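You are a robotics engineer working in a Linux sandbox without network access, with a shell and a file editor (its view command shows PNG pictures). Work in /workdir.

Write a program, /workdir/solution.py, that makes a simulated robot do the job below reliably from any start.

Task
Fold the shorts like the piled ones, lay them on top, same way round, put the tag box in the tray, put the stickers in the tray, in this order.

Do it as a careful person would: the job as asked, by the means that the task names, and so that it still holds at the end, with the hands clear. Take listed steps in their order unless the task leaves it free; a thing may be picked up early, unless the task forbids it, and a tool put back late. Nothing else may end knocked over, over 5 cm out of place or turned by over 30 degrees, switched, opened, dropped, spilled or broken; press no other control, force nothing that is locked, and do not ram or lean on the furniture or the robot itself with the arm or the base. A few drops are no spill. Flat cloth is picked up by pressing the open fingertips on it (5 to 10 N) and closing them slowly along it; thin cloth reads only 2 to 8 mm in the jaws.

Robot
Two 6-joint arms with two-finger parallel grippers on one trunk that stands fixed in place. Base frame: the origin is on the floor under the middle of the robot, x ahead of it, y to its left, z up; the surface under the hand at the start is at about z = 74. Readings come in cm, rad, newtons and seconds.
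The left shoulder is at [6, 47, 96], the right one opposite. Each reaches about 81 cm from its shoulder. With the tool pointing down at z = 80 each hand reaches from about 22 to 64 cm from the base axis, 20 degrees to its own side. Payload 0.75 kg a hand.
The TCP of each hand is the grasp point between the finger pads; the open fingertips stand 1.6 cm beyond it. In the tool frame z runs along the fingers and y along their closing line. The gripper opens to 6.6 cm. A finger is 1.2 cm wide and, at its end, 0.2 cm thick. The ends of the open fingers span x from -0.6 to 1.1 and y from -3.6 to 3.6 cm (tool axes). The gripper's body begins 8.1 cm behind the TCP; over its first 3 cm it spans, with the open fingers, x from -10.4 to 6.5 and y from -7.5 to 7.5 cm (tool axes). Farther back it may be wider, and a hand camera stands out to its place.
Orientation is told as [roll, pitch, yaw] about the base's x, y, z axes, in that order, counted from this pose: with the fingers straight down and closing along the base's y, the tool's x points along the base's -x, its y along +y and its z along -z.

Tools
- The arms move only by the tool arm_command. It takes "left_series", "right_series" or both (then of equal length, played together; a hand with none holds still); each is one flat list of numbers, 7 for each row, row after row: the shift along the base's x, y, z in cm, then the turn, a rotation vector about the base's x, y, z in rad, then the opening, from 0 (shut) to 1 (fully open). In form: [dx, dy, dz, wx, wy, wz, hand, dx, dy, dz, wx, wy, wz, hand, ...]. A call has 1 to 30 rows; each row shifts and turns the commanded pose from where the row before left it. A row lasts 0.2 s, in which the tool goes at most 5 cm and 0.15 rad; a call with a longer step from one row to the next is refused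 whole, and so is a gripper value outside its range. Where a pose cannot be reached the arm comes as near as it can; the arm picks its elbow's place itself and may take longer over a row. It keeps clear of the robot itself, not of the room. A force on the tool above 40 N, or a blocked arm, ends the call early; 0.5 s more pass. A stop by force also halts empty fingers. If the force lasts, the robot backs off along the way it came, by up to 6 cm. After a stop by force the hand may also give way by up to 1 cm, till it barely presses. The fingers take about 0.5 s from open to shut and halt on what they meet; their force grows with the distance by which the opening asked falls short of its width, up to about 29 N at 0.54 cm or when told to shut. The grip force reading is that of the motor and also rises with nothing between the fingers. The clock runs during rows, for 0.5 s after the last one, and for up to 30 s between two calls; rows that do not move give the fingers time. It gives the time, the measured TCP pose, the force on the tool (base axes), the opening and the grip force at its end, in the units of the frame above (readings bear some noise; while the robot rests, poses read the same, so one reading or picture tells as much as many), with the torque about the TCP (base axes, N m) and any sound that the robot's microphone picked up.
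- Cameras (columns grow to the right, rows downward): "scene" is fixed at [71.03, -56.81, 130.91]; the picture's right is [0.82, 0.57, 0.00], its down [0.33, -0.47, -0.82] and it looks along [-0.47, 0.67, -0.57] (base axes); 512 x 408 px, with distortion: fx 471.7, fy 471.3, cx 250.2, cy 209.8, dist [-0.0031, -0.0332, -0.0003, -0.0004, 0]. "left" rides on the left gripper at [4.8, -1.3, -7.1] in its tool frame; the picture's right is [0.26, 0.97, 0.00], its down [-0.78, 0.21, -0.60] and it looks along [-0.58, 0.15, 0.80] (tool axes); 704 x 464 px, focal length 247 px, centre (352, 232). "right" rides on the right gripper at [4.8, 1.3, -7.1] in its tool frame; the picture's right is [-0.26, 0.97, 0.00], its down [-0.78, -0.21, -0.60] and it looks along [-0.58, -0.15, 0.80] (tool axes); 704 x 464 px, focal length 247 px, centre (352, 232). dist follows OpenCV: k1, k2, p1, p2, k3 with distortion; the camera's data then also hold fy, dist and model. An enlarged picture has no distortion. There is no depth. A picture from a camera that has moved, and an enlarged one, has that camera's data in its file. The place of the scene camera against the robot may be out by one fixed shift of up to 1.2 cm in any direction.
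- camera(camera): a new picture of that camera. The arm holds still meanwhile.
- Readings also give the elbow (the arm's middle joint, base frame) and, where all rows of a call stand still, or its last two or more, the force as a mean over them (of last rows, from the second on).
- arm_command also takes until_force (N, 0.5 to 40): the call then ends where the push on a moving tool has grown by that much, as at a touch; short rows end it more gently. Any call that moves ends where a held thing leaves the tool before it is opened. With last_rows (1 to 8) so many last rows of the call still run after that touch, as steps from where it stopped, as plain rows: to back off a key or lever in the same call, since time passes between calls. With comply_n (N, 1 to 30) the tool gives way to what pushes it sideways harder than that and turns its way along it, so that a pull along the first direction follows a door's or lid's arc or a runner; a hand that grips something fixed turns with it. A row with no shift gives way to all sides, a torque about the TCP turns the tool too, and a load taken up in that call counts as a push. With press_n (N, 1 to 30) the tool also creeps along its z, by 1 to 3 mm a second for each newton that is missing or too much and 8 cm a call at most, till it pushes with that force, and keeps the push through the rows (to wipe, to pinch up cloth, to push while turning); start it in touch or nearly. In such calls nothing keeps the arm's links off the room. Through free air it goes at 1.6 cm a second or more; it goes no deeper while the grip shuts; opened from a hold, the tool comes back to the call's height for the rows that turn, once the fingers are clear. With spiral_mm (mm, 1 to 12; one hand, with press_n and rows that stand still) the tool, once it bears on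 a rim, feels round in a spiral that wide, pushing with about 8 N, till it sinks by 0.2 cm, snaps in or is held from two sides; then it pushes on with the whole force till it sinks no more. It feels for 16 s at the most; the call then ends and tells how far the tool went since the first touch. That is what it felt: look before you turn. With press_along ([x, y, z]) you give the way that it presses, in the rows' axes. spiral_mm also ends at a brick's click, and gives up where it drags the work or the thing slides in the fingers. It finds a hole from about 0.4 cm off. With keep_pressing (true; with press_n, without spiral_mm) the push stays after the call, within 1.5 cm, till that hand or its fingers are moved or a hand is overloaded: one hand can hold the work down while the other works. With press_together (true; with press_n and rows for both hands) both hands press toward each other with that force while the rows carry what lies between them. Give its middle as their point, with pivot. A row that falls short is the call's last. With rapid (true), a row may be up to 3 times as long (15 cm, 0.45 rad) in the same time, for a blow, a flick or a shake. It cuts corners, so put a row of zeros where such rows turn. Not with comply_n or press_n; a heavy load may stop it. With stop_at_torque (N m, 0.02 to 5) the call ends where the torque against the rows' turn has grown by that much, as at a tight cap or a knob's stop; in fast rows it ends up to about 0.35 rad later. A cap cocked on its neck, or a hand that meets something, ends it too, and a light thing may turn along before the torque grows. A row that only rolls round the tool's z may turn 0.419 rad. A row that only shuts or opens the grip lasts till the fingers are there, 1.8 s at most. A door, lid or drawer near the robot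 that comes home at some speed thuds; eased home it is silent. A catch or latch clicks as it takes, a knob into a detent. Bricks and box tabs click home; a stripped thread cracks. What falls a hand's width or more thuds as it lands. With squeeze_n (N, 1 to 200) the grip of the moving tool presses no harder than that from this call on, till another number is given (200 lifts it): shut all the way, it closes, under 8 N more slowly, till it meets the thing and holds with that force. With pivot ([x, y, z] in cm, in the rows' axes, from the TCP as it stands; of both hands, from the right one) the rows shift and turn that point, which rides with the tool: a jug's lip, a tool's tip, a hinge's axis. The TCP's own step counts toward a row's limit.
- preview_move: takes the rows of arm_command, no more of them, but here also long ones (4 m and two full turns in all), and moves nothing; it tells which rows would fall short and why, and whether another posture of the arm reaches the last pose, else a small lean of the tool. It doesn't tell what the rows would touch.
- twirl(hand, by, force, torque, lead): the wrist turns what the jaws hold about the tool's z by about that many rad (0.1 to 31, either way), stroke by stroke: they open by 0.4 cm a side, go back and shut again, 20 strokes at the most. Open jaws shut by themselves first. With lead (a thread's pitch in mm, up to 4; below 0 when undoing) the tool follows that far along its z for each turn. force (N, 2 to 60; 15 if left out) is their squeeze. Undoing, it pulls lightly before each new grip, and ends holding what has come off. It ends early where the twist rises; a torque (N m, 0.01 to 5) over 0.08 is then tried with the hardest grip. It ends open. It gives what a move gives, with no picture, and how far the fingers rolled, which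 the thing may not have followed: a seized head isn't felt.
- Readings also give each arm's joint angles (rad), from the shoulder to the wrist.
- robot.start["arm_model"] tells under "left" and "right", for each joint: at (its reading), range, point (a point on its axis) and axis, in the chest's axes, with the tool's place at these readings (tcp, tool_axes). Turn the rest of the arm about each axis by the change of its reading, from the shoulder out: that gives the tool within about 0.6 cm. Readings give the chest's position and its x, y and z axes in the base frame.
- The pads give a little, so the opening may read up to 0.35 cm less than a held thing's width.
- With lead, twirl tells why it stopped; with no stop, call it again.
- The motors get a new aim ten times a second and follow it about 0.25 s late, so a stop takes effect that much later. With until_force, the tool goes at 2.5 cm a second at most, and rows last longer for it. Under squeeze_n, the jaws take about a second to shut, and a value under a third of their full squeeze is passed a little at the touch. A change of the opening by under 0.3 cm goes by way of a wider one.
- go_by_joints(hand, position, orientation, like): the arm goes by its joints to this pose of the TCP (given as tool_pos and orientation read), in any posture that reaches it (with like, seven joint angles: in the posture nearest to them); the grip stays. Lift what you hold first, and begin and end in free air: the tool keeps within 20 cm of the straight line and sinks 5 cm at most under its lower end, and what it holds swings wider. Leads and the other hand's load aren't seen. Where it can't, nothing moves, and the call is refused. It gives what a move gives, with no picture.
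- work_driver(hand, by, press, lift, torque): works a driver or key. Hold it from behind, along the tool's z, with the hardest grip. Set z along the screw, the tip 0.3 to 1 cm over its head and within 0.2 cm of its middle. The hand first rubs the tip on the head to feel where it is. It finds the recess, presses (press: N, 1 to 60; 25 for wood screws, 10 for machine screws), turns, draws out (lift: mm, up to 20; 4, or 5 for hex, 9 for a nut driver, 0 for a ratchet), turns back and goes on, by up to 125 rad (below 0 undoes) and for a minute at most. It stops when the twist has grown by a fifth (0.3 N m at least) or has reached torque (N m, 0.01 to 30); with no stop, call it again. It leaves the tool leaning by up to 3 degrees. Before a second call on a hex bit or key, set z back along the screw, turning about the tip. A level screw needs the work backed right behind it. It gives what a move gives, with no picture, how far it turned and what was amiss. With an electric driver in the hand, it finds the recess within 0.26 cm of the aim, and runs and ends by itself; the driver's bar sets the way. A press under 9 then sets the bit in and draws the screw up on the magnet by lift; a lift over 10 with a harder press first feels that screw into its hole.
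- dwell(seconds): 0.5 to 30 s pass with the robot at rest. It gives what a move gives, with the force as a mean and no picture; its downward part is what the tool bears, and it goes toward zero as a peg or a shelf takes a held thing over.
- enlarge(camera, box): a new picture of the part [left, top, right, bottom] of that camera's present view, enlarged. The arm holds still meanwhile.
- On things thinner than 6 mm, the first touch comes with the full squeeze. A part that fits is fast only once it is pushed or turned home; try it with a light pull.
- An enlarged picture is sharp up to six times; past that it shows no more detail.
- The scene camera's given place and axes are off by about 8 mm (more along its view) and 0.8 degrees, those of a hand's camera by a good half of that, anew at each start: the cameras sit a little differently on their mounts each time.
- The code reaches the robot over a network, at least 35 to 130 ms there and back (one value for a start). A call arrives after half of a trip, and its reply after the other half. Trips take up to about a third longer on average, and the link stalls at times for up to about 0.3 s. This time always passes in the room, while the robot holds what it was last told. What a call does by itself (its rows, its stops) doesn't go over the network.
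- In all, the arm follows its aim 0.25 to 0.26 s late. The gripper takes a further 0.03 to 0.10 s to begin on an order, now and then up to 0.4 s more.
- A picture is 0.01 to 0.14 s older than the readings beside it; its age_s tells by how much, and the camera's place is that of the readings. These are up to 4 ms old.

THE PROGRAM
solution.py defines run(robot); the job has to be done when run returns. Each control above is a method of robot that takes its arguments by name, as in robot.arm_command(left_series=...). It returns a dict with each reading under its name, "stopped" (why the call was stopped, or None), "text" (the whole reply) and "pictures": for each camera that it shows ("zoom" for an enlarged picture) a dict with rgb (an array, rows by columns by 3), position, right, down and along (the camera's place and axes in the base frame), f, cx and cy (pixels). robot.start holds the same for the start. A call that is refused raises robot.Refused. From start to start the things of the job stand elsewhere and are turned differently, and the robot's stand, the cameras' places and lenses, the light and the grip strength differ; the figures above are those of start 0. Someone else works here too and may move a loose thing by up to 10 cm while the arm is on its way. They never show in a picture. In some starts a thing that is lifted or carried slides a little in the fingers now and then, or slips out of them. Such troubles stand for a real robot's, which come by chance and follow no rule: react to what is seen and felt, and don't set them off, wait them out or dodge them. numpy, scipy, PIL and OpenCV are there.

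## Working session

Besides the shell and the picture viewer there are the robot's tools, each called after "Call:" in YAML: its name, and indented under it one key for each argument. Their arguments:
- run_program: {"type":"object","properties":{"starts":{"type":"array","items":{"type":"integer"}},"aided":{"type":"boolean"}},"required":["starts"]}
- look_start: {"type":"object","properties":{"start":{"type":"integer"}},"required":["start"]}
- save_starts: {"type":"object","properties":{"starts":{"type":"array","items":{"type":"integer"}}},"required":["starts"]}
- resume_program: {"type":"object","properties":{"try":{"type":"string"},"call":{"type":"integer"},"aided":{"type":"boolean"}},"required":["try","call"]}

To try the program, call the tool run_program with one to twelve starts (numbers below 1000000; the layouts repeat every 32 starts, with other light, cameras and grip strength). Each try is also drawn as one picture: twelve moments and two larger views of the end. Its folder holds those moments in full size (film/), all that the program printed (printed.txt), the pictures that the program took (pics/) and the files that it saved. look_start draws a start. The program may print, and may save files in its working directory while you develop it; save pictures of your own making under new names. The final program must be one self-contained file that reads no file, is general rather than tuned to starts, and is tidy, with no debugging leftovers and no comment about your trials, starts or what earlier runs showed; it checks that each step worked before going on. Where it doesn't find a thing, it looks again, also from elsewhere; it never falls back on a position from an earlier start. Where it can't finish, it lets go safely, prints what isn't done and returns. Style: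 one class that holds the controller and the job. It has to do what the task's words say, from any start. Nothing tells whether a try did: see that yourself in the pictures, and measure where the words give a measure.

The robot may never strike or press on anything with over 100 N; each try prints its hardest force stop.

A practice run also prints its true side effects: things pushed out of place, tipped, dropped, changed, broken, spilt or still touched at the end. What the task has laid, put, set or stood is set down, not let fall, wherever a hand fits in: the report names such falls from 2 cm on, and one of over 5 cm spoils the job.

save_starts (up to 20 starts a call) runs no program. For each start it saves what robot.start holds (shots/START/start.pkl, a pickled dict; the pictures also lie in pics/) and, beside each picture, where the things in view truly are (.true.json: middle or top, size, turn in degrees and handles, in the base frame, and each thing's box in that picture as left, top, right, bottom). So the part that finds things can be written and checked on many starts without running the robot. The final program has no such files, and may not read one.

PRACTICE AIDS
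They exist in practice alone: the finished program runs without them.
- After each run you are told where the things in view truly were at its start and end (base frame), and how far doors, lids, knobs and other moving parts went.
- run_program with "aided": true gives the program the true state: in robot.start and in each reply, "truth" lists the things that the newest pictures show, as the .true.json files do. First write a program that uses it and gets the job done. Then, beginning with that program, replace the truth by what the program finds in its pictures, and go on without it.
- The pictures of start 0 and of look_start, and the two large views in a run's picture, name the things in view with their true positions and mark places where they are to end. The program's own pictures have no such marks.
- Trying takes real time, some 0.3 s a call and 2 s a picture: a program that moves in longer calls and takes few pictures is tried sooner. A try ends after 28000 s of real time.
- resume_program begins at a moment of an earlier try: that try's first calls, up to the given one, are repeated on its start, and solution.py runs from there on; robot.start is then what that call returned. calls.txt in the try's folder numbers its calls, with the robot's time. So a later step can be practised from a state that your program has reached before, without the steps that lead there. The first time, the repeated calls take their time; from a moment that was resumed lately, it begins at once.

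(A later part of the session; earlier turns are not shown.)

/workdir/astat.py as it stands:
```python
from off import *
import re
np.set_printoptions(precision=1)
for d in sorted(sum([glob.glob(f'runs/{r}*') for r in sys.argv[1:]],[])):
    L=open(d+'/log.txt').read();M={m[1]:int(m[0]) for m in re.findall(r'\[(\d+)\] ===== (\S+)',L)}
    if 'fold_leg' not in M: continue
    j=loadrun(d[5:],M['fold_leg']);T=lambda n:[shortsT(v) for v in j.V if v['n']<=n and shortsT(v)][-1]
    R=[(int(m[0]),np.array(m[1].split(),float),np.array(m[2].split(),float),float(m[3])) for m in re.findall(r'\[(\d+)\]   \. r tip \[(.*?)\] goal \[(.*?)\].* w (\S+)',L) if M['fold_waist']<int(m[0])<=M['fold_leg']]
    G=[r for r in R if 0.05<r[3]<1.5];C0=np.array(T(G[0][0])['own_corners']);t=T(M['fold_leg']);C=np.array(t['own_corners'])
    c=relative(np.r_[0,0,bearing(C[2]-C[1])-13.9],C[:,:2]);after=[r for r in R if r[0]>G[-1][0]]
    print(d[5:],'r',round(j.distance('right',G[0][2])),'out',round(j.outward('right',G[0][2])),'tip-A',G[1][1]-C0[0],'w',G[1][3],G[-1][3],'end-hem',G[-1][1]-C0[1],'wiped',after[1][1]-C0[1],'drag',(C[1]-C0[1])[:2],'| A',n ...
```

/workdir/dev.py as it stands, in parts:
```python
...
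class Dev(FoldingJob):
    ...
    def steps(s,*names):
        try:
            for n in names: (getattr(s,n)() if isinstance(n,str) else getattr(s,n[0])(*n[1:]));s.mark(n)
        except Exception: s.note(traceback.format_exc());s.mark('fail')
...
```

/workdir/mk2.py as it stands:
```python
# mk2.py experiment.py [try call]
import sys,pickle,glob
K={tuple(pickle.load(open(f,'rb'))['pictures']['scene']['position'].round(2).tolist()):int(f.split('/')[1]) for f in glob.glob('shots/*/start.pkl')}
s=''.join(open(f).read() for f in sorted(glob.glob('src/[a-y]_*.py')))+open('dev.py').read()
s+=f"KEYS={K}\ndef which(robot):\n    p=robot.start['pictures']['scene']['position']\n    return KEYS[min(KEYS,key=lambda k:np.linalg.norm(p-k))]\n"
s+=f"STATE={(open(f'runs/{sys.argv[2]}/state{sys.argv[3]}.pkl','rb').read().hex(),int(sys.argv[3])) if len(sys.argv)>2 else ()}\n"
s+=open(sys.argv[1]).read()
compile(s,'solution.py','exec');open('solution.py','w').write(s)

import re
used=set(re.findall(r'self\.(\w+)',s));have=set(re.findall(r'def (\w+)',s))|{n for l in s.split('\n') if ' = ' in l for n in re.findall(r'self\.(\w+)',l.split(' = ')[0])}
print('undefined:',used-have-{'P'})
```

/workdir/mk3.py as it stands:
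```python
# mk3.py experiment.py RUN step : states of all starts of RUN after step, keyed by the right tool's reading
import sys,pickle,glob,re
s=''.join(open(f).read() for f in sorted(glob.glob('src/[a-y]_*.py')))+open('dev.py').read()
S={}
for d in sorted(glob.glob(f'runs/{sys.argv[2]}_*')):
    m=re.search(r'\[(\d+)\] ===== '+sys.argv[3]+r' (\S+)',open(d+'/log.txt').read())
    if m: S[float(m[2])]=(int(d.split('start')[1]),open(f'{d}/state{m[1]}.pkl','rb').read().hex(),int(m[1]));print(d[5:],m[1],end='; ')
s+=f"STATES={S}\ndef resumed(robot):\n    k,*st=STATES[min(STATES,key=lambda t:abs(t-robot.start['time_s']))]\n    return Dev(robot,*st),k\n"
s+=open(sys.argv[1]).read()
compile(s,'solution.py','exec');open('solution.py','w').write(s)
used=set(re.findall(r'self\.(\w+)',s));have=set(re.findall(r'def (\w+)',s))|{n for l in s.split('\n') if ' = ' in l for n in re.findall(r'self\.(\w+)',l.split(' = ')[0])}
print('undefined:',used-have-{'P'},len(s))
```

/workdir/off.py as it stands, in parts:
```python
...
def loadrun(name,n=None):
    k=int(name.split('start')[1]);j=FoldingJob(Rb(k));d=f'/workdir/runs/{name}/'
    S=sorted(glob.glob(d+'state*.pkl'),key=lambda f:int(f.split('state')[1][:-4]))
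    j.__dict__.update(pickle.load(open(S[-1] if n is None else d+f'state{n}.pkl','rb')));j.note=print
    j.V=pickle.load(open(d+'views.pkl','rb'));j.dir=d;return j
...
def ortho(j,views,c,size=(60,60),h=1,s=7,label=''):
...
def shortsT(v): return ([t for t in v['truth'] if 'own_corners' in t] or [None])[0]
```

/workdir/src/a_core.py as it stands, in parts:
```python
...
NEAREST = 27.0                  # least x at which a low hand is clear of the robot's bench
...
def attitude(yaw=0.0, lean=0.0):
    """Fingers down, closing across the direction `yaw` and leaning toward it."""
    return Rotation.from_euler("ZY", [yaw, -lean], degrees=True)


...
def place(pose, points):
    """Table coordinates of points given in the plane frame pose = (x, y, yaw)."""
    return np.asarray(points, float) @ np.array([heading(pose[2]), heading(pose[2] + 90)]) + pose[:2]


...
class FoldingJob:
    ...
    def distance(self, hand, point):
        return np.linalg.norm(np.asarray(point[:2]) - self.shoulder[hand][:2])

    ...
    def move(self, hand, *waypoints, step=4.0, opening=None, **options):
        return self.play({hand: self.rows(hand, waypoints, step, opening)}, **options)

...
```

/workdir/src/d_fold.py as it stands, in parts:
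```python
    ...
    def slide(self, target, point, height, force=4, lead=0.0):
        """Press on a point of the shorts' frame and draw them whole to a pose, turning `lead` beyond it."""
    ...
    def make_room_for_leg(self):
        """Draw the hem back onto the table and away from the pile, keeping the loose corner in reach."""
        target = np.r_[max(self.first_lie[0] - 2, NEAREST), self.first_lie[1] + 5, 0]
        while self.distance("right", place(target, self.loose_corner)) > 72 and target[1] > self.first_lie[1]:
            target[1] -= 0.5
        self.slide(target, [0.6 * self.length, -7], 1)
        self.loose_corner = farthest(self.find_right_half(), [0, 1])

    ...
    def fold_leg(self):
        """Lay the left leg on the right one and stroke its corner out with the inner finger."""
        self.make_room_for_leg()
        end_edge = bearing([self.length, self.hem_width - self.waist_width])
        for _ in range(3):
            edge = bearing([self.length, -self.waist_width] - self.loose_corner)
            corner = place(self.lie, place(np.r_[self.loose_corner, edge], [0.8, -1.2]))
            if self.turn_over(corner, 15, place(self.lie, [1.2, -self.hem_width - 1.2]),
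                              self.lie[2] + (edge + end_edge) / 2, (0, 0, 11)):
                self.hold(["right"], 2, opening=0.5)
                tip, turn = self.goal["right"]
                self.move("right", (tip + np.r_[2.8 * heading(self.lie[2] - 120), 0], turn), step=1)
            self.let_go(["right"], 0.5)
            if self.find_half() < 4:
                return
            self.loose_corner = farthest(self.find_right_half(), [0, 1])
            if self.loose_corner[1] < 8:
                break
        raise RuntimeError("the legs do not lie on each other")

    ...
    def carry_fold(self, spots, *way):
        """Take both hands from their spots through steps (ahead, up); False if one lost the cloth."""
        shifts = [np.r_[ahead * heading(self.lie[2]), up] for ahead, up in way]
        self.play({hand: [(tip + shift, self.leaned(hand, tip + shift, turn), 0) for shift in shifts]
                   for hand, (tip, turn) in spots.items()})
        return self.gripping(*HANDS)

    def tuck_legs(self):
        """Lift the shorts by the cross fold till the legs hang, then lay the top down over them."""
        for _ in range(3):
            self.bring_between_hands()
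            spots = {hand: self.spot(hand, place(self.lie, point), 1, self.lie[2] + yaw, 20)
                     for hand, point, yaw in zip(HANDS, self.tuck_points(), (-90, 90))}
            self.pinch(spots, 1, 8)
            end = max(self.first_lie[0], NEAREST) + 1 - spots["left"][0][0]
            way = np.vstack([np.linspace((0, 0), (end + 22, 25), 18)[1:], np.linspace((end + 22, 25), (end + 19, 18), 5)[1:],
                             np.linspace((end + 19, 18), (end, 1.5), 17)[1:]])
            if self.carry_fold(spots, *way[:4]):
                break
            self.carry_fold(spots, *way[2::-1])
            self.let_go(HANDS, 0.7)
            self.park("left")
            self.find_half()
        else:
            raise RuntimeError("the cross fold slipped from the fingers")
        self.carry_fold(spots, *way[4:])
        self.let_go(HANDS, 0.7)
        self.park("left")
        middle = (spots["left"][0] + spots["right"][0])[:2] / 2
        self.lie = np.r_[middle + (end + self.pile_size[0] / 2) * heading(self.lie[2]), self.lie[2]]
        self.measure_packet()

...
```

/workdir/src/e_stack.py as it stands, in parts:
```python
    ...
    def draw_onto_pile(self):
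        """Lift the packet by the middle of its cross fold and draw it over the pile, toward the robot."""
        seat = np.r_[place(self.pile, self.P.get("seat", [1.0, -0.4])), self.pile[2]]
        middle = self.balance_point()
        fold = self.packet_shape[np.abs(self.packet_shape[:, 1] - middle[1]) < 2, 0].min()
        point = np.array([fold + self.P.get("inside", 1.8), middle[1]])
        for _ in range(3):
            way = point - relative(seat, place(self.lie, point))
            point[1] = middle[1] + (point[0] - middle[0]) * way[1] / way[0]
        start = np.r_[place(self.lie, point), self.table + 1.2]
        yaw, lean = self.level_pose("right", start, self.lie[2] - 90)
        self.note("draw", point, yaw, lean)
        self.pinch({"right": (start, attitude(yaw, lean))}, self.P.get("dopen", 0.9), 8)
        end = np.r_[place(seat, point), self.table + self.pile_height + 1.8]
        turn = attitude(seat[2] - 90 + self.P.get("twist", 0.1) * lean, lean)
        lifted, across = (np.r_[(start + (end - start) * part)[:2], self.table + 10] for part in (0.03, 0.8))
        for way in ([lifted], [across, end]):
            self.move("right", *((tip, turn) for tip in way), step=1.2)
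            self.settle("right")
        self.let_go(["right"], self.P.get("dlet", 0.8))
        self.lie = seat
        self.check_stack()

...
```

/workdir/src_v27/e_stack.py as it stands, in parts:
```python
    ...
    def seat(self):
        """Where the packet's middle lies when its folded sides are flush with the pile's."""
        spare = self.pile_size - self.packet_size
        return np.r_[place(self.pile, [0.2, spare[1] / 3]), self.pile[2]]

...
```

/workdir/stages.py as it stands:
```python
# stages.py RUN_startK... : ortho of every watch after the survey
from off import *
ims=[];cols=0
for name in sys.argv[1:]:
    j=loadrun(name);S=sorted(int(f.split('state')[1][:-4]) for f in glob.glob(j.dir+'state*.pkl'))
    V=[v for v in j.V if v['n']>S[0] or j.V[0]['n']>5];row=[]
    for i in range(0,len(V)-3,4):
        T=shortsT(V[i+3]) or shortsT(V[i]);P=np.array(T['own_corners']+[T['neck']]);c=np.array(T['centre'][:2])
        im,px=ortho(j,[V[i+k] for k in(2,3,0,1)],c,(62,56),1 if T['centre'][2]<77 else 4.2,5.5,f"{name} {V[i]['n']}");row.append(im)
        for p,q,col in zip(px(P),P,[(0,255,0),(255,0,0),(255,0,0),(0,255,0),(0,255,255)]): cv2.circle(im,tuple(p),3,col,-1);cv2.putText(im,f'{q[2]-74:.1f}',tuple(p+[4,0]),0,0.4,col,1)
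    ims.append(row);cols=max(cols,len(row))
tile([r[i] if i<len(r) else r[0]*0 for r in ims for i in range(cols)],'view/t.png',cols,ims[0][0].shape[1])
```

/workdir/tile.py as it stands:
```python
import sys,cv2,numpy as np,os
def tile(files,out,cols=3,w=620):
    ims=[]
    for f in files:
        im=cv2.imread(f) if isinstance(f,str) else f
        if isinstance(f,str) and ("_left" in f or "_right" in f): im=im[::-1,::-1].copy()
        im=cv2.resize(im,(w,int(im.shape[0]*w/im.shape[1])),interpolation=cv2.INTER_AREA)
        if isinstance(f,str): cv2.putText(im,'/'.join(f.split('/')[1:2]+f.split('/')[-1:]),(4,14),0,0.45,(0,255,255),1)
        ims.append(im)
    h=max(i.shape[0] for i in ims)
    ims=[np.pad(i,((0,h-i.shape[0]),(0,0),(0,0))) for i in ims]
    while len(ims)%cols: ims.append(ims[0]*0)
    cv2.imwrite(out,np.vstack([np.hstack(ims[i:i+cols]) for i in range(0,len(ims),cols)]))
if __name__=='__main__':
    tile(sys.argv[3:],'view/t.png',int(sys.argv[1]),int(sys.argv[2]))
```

View /workdir/view/t.png

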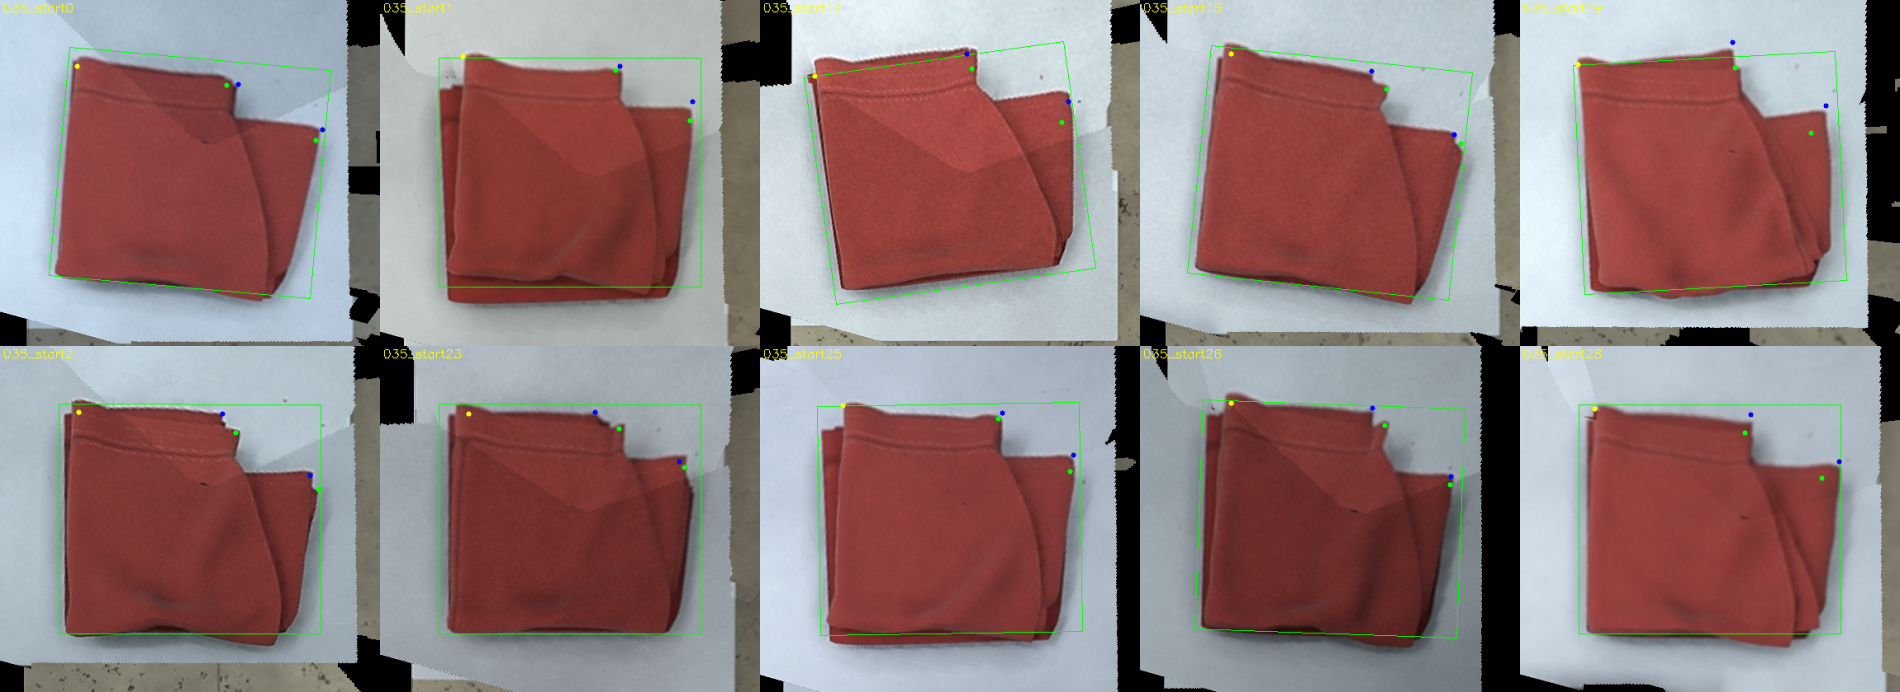

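```bash
cd /workdir && python3 tile.py 4 480 runs/035_start{0,1,2,14,19,25,26,28}/z*.png; grep -E "=====|folded half|packet|stack" runs/035_start19/log.txt | cut -c1-120; grep -E "^\[(15[0-9]|16[0-9]|17[0-9]|18[0-9])\]   \. l" runs/035_start19/log.txt | cut -c1-110 | awk 'NR%2==0' | head -20; grep -h stack runs/035*/log.txt
```

```text
[55] ===== survey 69.7
[95] ===== fold_waist 125.6
[135] folded half [ 24.7 -27.6   1. ] [-1.6 -1.2 -0.4  0.2  0.6]
[135] ===== fold_leg 184.3
[153] folded half [32.4  0.9 -0.5] [-1.2 -1.  -0.5 -0.1  0.4]
[174] packet [ 42.2 -15.4  -5. ] [30.3 30.6]
[174] ===== tuck_legs 252.3
[201] packet [ 75.5 -43.9   3. ] [30.9 30.3]
[248] ===== bring_behind_pile 351.4
[273] stack [ 1.8 -0.1  1.2  0.1]
[273] ===== draw_onto_pile 388.2
[278] ===== show 398.4
[156]   . l tip [52.9 -4.2 76.8] goal [52.9 -4.2 77. ] F [-8.4, 6.8, 3.1] w 6.57  
[158]   . l tip [53.3 -4.5 75.7] goal [52.9 -4.2 75.7] F [-7.4, 5.5, 11.0] w 6.58 8 
[160]   . l tip [53.5 -4.6 75.7] goal [52.9 -4.2 75.7] F [-1.0, 1.5, 10.0] w 1.22  
[163]   . l tip [32.1 -4.5 76.7] goal [31.  -4.1 76.5] F [0.8, -1.0, 8.8] w 0.75  
[165]   . l tip [30.7 -1.8 83.3] goal [30.6 -1.9 85.5] F [3.6, -5.3, -5.7] w 4.64  
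[257] stack [-1.1 -0.3  1.3  0.4]
[254] stack [ 1.   0.4  1.3 -0. ]
[245] stack [ 0.5 -0.2  0.5  0.8]
[236] stack [ 0.1 -0.4  0.9  0.9]
[273] stack [ 1.8 -0.1  1.2  0.1]
[261] stack [ 0.  -0.4  1.4  0.7]
[248] stack [-0.  -0.2  0.7 -0.8]
[251] stack [0.7 0.  0.5 0.5]
[243] stack [ 0.6 -0.1  0.9  0.1]
[254] stack [ 0.2 -0.4  1.1  0.8]
```

View /workdir/view/t.png

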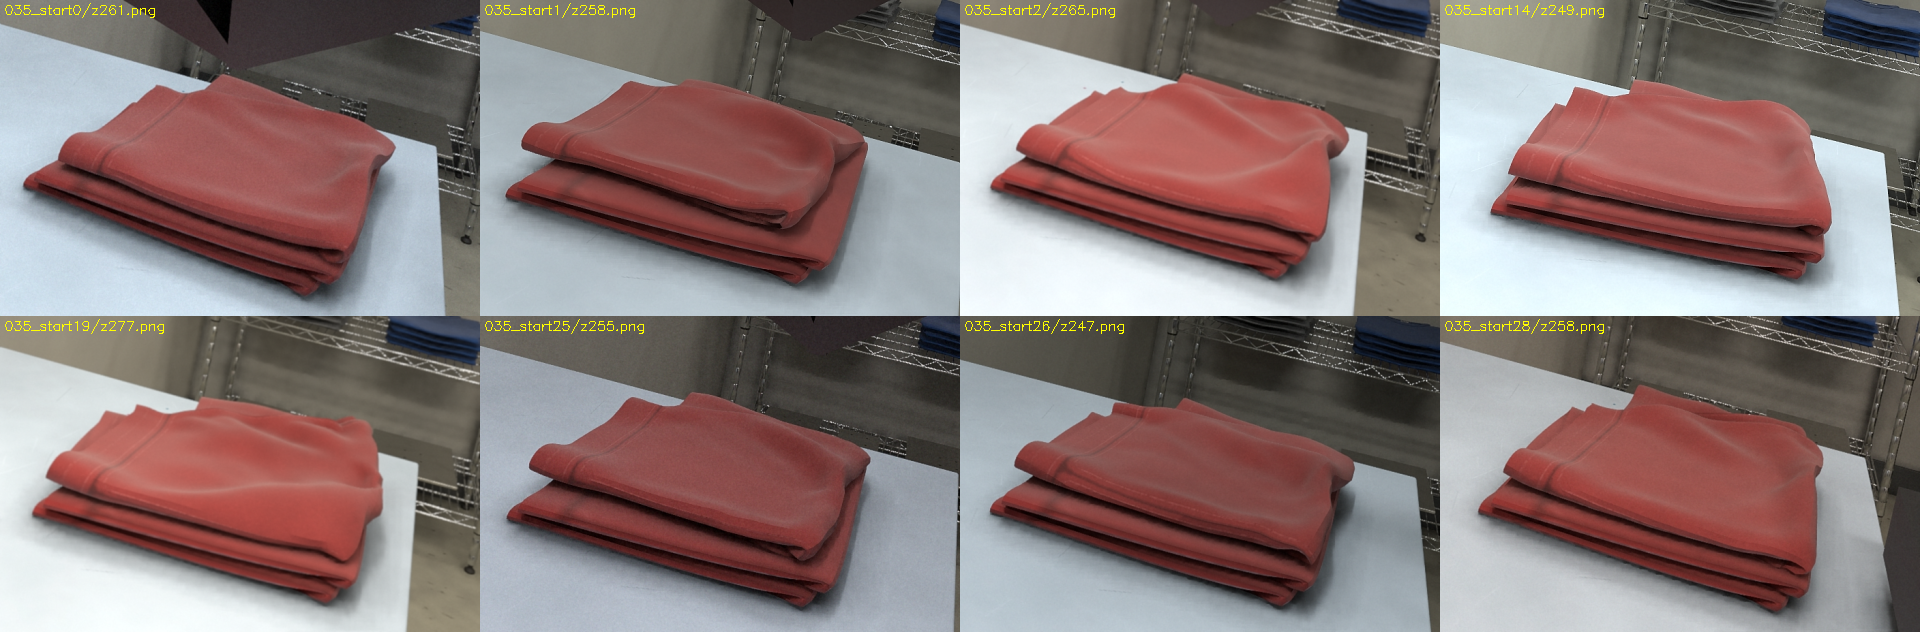

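```bash
cd /workdir && python3 stages.py 035_start19; python3 -c "
import cv2,numpy as np;i=cv2.imread('/workdir/view/t.png');print(i.shape);cv2.imwrite('/workdir/view/a.png',np.hstack([i[:,308:308*7]]))"; grep -E "shift|near" runs/035_start19/log.txt | cut -c1-120; python3 astat.py 035_start19
python3 - <<'E'
p='/workdir/src/e_stack.py';s=open(p).read()
old=s[s.index('        turn = attitude(seat[2] - 90'):s.index('            self.move("right", *((tip')]
s=s.replace(old,'''        turn = attitude(0.8 * (seat[2] - 90) + 0.2 * yaw + 0.1 * lean, lean)
        lifted, across, lowered = (np.r_[(start + (end - start) * part)[:2], level]
                                   for part, level in ((0.03, self.table + self.P.get("level", 10)), (0.35, self.table + self.P.get("level", 10)), (0.6, end[2])))
        for way in ([lifted], [across, lowered, end]):
''')
open(p,'w').write(s)
E
cat > x4.py <<'E'
def run(robot):
    j,k=resumed(robot);j.P=dict()
    j.steps('draw_onto_pile','show')
E
python3 mk3.py x4.py 035 bring_behind_pile
```

```text
(341, 3696, 3)
[73] near [ 21.  -28.1  -0.3] [ 21.2 -28.5   0.2]
[193] shift [ 75.9 -43.8   1.6] 0 -0.0 got [-0.5 -0.1  1.2]
[228] shift [ 76.8 -76.7   1.6] 2.98 -0.71 got [-0.8  0.1  7.6]
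[248] shift [ 76.8 -76.7   1.6] 2.98 -0.0 got [-0.2  0.7  5. ]
035_start19 r 69 out 39 tip-A [-1.  -1.6  0.9] w 0.22 0.22 end-hem [ 2.1 -1.2  1.3] wiped [ 0.7 -3.7  1.3] drag [-0.8 -3.1] | A [4.  1.9 2.1] top 3.2
035_start0 230; 035_start1 227; 035_start14 218; 035_start16 210; 035_start19 248; 035_start2 232; 035_start23 222; 035_start25 226; 035_start26 216; 035_start28 229; undefined: set() 839418
```

View /workdir/view/a.png

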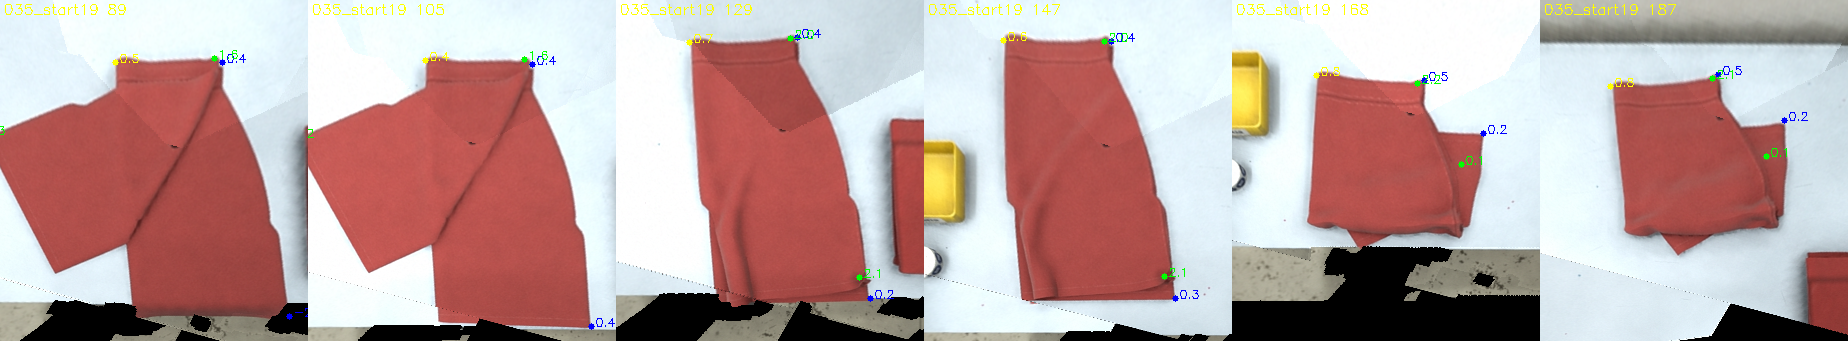

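```bash
cd /workdir && python3 - <<'E'
p='/workdir/src/d_fold.py';s=open(p).read()
s=s.replace('(0, 0, 11)):','(0, 0, self.P.get("arise", 11))):')
old=s[s.index('        target = np.r_[max(self.first_lie[0] - 2, NEAREST)'):s.index('        self.slide(target, [0.6 * self.length, -7], 1)')]
s=s.replace(old,'''        for lacking in np.linspace(0, 1, 9):
            target = np.r_[max(self.first_lie[0] + 2 - 4 * lacking, NEAREST), self.first_lie[1] + 5 - 2.5 * lacking, 0]
            if self.distance("right", place(target, self.loose_corner)) < 72:
                break
''')
old=s[s.index('            way = np.vstack([np.linspace((0, 0), (end + 22, 25)'):s.index('            if self.carry_fold(spots, *way[:4])')]
s=s.replace(old,'''            top = end + 29
            while top > end + 22 and self.distance("left", spots["left"][0] + [top, 0, 0]) > 74:
                top -= 0.5
            way = np.vstack([np.linspace((0, 0), (top, 25), 18)[1:], np.linspace((top, 25), (top - 3, 18.5), 5)[1:],
                             np.linspace((top - 3, 18.5), (end, 1.5), 19)[1:]])
''')
open(p,'w').write(s)
E
cat > x3.py <<'E'
def run(robot):
    j=Dev(robot);h=int(abs(robot.start['pictures']['scene']['position']).sum()*1000)
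    j.P=dict(arise=[17,22][h%2])
    j.steps('survey','fold_waist','fold_leg','tuck_legs')
E
python3 mk2.py x3.py; cat > halves.py <<'E'
from off import *
import re
ims=[[],[]]
for d in sorted(glob.glob(f'runs/{sys.argv[1]}_*')):
    L=open(d+'/log.txt').read();j=loadrun(d[5:])
    for row,key,size in((0,r'\[(\d+)\] folded half',(54,38)),(1,r'\[(\d+)\] packet',(38,38))):
        m=re.findall(key,L)
        if not m: ims[row].append(np.zeros((size[0]*5,190,3),np.uint8));continue
        n=int(m[row-1]);R=[v for v in j.V if v['n']<=n][-4:];T=shortsT(R[-1]) or shortsT(R[0]);P=np.array(T['own_corners']+[T['neck']]+T['corners'])
        im,px=ortho(j,[R[i] for i in(2,3,0,1)],(P.min(0)+P.max(0))/2,size,1.2,5,d[14:]+str(list(j.P.values())));ims[row].append(im)
        for p,col in zip(px(P),[(0,255,0),(255,0,0),(255,0,0),(0,255,0)]): cv2.circle(im,tuple(p),2,col,-1)
cv2.imwrite('view/t.png',np.vstack([np.hstack(r) for r in ims]))
E
```

```text
undefined: set()
```

Call:
run_program:
  starts: [19,51,23,55,34,27,28,60,30,3]
  aided: true

```text
start 19: the program ran to its end; ended at 256 s after 169 calls; force stops 0; side effects: none; picture: runs/036_start19/film.png
truly, at the start (base frame, cm): red shorts middle [53.8, -28.0, 74.3], its own corners (two of the hem, then the upper outer ends) [[30.0, 3.7, 74.6], [30.0, -59.7, 74.6], [78.0, -47.8, 74.7], [77.9, -8.5, 75.1]], the middle of its top edge [78.0, -28.0, 74.2], 100% lying open; tag box middle [41.7, 30.0, 75.4], turned 110.0 degrees; order tray top [53.0, 16.0, 74.4], turned -90.0 degrees; stickers middle [39.2, 14.9, 75.3], turned -32.0 degrees; tray middle [53.0, 16.0, 76.0], turned -90.0 degrees
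truly, at the end (base frame, cm): red shorts middle [41.3, -12.6, 74.9], its own corners (two of the hem, then the upper outer ends) [[45.0, -28.1, 74.1], [48.3, -30.3, 74.2], [57.0, -20.6, 74.5], [56.2, -17.9, 76.2]], the middle of its top edge [57.8, -0.8, 74.4], 32% lying open; tag box middle [41.7, 30.0, 75.4], turned 110.0 degrees; order tray top [53.0, 16.0, 74.4], turned -90.0 degrees; stickers middle [39.2, 14.9, 75.3], turned -32.0 degrees

start 51: the program ran to its end; ended at 281 s after 179 calls; force stops 0; side effects: none; picture: runs/036_start51/film.png
truly, at the start (base frame, cm): red shorts middle [53.8, -28.0, 74.3], its own corners (two of the hem, then the upper outer ends) [[30.0, 3.7, 74.6], [30.0, -59.7, 74.6], [78.0, -47.8, 74.7], [77.9, -8.5, 75.1]], the middle of its top edge [78.0, -28.0, 74.2], 100% lying open; tag box middle [41.7, 30.0, 75.4], turned 110.0 degrees; order tray top [53.0, 16.0, 74.4], turned -90.0 degrees; stickers middle [39.2, 14.9, 75.3], turned -32.0 degrees; tray middle [53.0, 16.0, 76.0], turned -90.0 degrees
truly, at the end (base frame, cm): red shorts middle [40.7, -12.9, 75.0], its own corners (two of the hem, then the upper outer ends) [[43.5, -26.5, 74.1], [47.3, -30.7, 74.1], [56.7, -19.8, 74.6], [55.0, -18.7, 76.3]], the middle of its top edge [56.9, -0.4, 75.0], 31% lying open; tag box middle [41.7, 30.0, 75.4], turned 110.0 degrees; order tray top [53.0, 16.0, 74.4], turned -90.0 degrees; stickers middle [39.2, 14.9, 75.3], turned -32.0 degrees

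start 23: the program ran to its end; ended at 258 s after 175 calls; force stops 0; side effects: none; picture: runs/036_start23/film.png
truly, at the start (base frame, cm): red shorts middle [53.8, -18.0, 74.3], its own corners (two of the hem, then the upper outer ends) [[30.0, 13.7, 74.6], [30.0, -49.7, 74.6], [78.0, -37.8, 74.7], [77.9, 1.5, 75.1]], the middle of its top edge [78.0, -18.0, 74.2], 100% lying open; tag box middle [37.6, 37.5, 75.4], turned -171.0 degrees; order tray top [53.0, 26.0, 74.4], turned -90.0 degrees; stickers middle [35.3, 24.2, 75.3], turned 133.0 degrees; tray middle [53.0, 26.0, 76.0], turned -90.0 degrees
truly, at the end (base frame, cm): red shorts middle [40.8, -7.8, 74.9], its own corners (two of the hem, then the upper outer ends) [[43.7, -23.9, 74.1], [48.1, -24.2, 74.4], [56.4, -13.4, 74.4], [54.8, -15.2, 75.3]], the middle of its top edge [56.6, 3.4, 76.5], 31% lying open; tag box middle [37.6, 37.5, 75.4], turned -171.0 degrees; order tray top [53.0, 26.0, 74.4], turned -90.0 degrees; stickers middle [35.3, 24.2, 75.3], turned 133.0 degrees; tray middle [53.0, 26.0, 76.0], turned -90.0 degrees

start 55: the program ran to its end; ended at 244 s after 167 calls; force stops 0; side effects: none; picture: runs/036_start55/film.png
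truly, at the start (base frame, cm): red shorts middle [53.8, -18.0, 74.3], its own corners (two of the hem, then the upper outer ends) [[30.0, 13.7, 74.6], [30.0, -49.7, 74.6], [78.0, -37.8, 74.7], [77.9, 1.5, 75.1]], the middle of its top edge [78.0, -18.0, 74.2], 100% lying open; tag box middle [37.6, 37.5, 75.4], turned -171.0 degrees; order tray top [53.0, 26.0, 74.4], turned -90.0 degrees; stickers middle [35.3, 24.2, 75.3], turned 133.0 degrees; tray middle [53.0, 26.0, 76.0], turned -90.0 degrees
truly, at the end (base frame, cm): red shorts middle [41.2, -7.9, 74.9], its own corners (two of the hem, then the upper outer ends) [[45.6, -24.9, 74.2], [48.7, -24.2, 74.6], [57.7, -11.8, 74.4], [55.7, -14.6, 76.0]], the middle of its top edge [56.7, 3.9, 76.3], 32% lying open; tag box middle [37.6, 37.5, 75.4], turned -171.0 degrees; order tray top [53.0, 26.0, 74.4], turned -90.0 degrees; stickers middle [35.3, 24.2, 75.3], turned 133.0 degrees; tray middle [53.0, 26.0, 76.0], turned -90.0 degrees

start 34: the program ran to its end; ended at 275 s after 173 calls; force stops 0; side effects: none; picture: runs/036_start34/film.png
truly, at the start (base frame, cm): red shorts middle [53.8, -18.0, 74.3], its own corners (two of the hem, then the upper outer ends) [[30.0, 13.7, 74.6], [30.0, -49.7, 74.6], [78.0, -37.8, 74.7], [77.9, 1.5, 75.1]], the middle of its top edge [78.0, -18.0, 74.2], 100% lying open; tag box middle [37.5, 40.2, 75.4], turned -27.0 degrees; order tray top [53.0, 26.0, 74.4], turned -90.0 degrees; stickers middle [34.8, 24.2, 75.3], turned 170.0 degrees; tray middle [53.0, 26.0, 76.0], turned -90.0 degrees
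truly, at the end (base frame, cm): red shorts middle [41.1, -8.9, 74.9], its own corners (two of the hem, then the upper outer ends) [[43.5, -24.0, 74.1], [47.4, -26.1, 74.2], [57.2, -13.8, 74.4], [54.7, -16.8, 75.6]], the middle of its top edge [56.7, 2.1, 76.5], 31% lying open; tag box middle [37.5, 40.2, 75.4], turned -27.0 degrees; order tray top [53.0, 26.0, 74.4], turned -90.0 degrees; stickers middle [34.8, 24.2, 75.3], turned 170.0 degrees; tray middle [53.0, 26.0, 76.0], turned -90.0 degrees

start 27: the program ran to its end; ended at 269 s after 177 calls; force stops 0; side effects: none; picture: runs/036_start27/film.png
truly, at the start (base frame, cm): red shorts middle [53.8, -23.0, 74.3], its own corners (two of the hem, then the upper outer ends) [[30.0, 8.7, 74.6], [30.0, -54.7, 74.6], [78.0, -42.8, 74.7], [77.9, -3.5, 75.1]], the middle of its top edge [78.0, -23.0, 74.2], 100% lying open; tag box middle [36.9, 28.3, 75.4], turned -2.0 degrees; order tray top [53.0, 21.0, 74.4], turned -90.0 degrees; stickers middle [33.1, 15.6, 75.3], turned 167.0 degrees; tray middle [53.0, 21.0, 76.0], turned -90.0 degrees
truly, at the end (base frame, cm): red shorts middle [41.0, -9.0, 74.9], its own corners (two of the hem, then the upper outer ends) [[43.3, -25.1, 74.1], [47.2, -25.7, 75.2], [57.4, -13.6, 74.4], [54.7, -16.0, 76.3]], the middle of its top edge [56.5, 1.9, 76.7], 31% lying open; tag box middle [36.9, 28.3, 75.4], turned -2.0 degrees; order tray top [53.0, 21.0, 74.4], turned -90.0 degrees; stickers middle [33.1, 15.6, 75.3], turned 167.0 degrees; tray middle [53.0, 21.0, 76.0], turned -90.0 degrees

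start 28: the program ran to its end; ended at 249 s after 166 calls; force stops 0; side effects: none; picture: runs/036_start28/film.png
truly, at the start (base frame, cm): red shorts middle [43.8, -18.0, 74.3], its own corners (two of the hem, then the upper outer ends) [[20.0, 13.7, 74.6], [20.0, -49.7, 74.6], [68.0, -37.8, 74.7], [67.9, 1.5, 75.0]], the middle of its top edge [68.0, -18.0, 74.2], 100% lying open; tag box middle [23.8, 18.0, 75.4], turned -86.0 degrees; order tray top [43.0, 26.0, 74.4], turned -90.0 degrees; stickers middle [27.6, 40.4, 75.3], turned 147.0 degrees; tray middle [43.0, 26.0, 76.0], turned -90.0 degrees
truly, at the end (base frame, cm): red shorts middle [38.9, -9.8, 74.9], its own corners (two of the hem, then the upper outer ends) [[40.9, -22.5, 74.3], [46.0, -27.4, 74.1], [54.5, -15.8, 74.4], [50.7, -17.8, 75.7]], the middle of its top edge [54.2, 1.0, 76.5], 31% lying open; tag box middle [23.8, 18.0, 75.4], turned -86.0 degrees; order tray top [43.0, 26.0, 74.4], turned -90.0 degrees; stickers middle [27.6, 40.4, 75.3], turned 147.0 degrees; tray middle [43.0, 26.0, 76.0], turned -90.0 degrees

start 60: the program ran to its end; ended at 256 s after 169 calls; force stops 0; side effects: none; picture: runs/036_start60/film.png
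truly, at the start (base frame, cm): red shorts middle [43.8, -18.0, 74.3], its own corners (two of the hem, then the upper outer ends) [[20.0, 13.7, 74.6], [20.0, -49.7, 74.6], [68.0, -37.8, 74.7], [67.9, 1.5, 75.0]], the middle of its top edge [68.0, -18.0, 74.2], 100% lying open; tag box middle [23.8, 18.0, 75.4], turned -86.0 degrees; order tray top [43.0, 26.0, 74.4], turned -90.0 degrees; stickers middle [27.6, 40.4, 75.3], turned 147.0 degrees; tray middle [43.0, 26.0, 76.0], turned -90.0 degrees
truly, at the end (base frame, cm): red shorts middle [38.3, -9.3, 74.9], its own corners (two of the hem, then the upper outer ends) [[41.4, -23.8, 74.2], [45.4, -27.0, 74.2], [54.0, -13.7, 74.5], [51.1, -15.9, 75.7]], the middle of its top edge [52.7, 3.3, 76.4], 31% lying open; tag box middle [23.8, 18.0, 75.4], turned -86.0 degrees; order tray top [43.0, 26.0, 74.4], turned -90.0 degrees; stickers middle [27.6, 40.4, 75.3], turned 147.0 degrees; tray middle [43.0, 26.0, 76.0], turned -90.0 degrees

start 30: the program ran to its end; ended at 250 s after 160 calls; force stops 0; side effects: none; picture: runs/036_start30/film.png
truly, at the start (base frame, cm): red shorts middle [48.8, -38.0, 74.3], its own corners (two of the hem, then the upper outer ends) [[25.0, -6.3, 74.6], [25.0, -69.7, 74.6], [73.0, -57.8, 74.7], [72.9, -18.5, 75.1]], the middle of its top edge [73.0, -38.0, 74.2], 100% lying open; tag box middle [41.7, 21.8, 75.4], turned 177.0 degrees; order tray top [48.0, 6.0, 74.4], turned -90.0 degrees; stickers middle [34.7, 0.8, 75.3], turned 110.0 degrees; tray middle [48.0, 6.0, 76.0], turned -90.0 degrees
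truly, at the end (base frame, cm): red shorts middle [37.9, -22.5, 74.9], its own corners (two of the hem, then the upper outer ends) [[37.1, -38.3, 74.1], [41.9, -40.4, 74.2], [54.0, -29.7, 74.4], [52.3, -30.7, 76.1]], the middle of its top edge [55.7, -12.1, 76.3], 32% lying open; tag box middle [41.7, 21.8, 75.4], turned 177.0 degrees; order tray top [48.0, 6.0, 74.4], turned -90.0 degrees; stickers middle [34.7, 0.8, 75.3], turned 110.0 degrees

start 3: the program ran to its end; ended at 266 s after 167 calls; force stops 0; side effects: none; picture: runs/036_start3/film.png
truly, at the start (base frame, cm): red shorts middle [48.8, -23.0, 74.3], its own corners (two of the hem, then the upper outer ends) [[25.0, 8.7, 74.6], [25.0, -54.7, 74.6], [73.0, -42.8, 74.7], [72.9, -3.5, 75.1]], the middle of its top edge [73.0, -23.0, 74.2], 100% lying open; tag box middle [27.0, 23.7, 75.4], turned -5.0 degrees; order tray top [48.0, 21.0, 74.4], turned -90.0 degrees; stickers middle [26.7, 16.0, 75.3], turned -93.0 degrees; tray middle [48.0, 21.0, 76.0], turned -90.0 degrees
truly, at the end (base frame, cm): red shorts middle [37.1, -9.4, 74.9], its own corners (two of the hem, then the upper outer ends) [[40.1, -24.0, 74.8], [44.0, -27.2, 74.2], [52.9, -16.0, 74.5], [51.4, -15.0, 76.0]], the middle of its top edge [53.0, 3.4, 75.4], 31% lying open; tag box middle [27.0, 23.7, 75.4], turned -5.0 degrees; order tray top [48.0, 21.0, 74.4], turned -90.0 degrees; stickers middle [26.7, 16.0, 75.3], turned -93.0 degrees; tray middle [48.0, 21.0, 76.0], turned -90.0 degrees
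```

```bash
cd /workdir; python3 rep.py 036 | grep -v "held thing" | cut -c1-140; python3 halves.py 036
```

```text
start19 {arise:17} A [2. 1.5 2.5] B [-1. 2.3 2.2] top 2.5 pk [28.  30.1]
start23 {arise:17} A [1.1 0.2 2.5] B [-1.2 -1.8 1.3] top 2.5 pk [27.5 30.5]
start27 {arise:17} A [0.1 -0.2 3. ] B [-2. -2.5 2. ] top 3.0 pk [27.9 29.8]
start28 {arise:22} A [1.1 -0.2 1.8] B [-3.9 -1.6 1.9] top 5.0 pk [27.6 30.1]
start3 {arise:17} A [2.7 2.4 1.3] B [-1.3 0.8 2.1] top 2.7 pk [27.8 30.6]
start30 {arise:17} A [2. 0.7 2.3] B [-1.2 -1.2 1.9] top 2.5 pk [29.  30.8]
start34 {arise:17} A [0.8 1.8 2.2] B [-2.1 -3.1 1.4] top 2.7 pk [27.5 30.2]
start51 {arise:22} A [1.8 2.7 2.1] B [-1.5 0.6 2. ] top 3.2 pk [27.7 30.1]
start55 {arise:17} A [2.6 -0.3 2.3] B [-1.2 -2.3 1.6] top 2.4 pk [28.4 31.1]
start60 {arise:22} A [0.5 0.7 2.7] B [-2.6 -2.1 1.7] top 4.0 pk [27.3 30.8]
```

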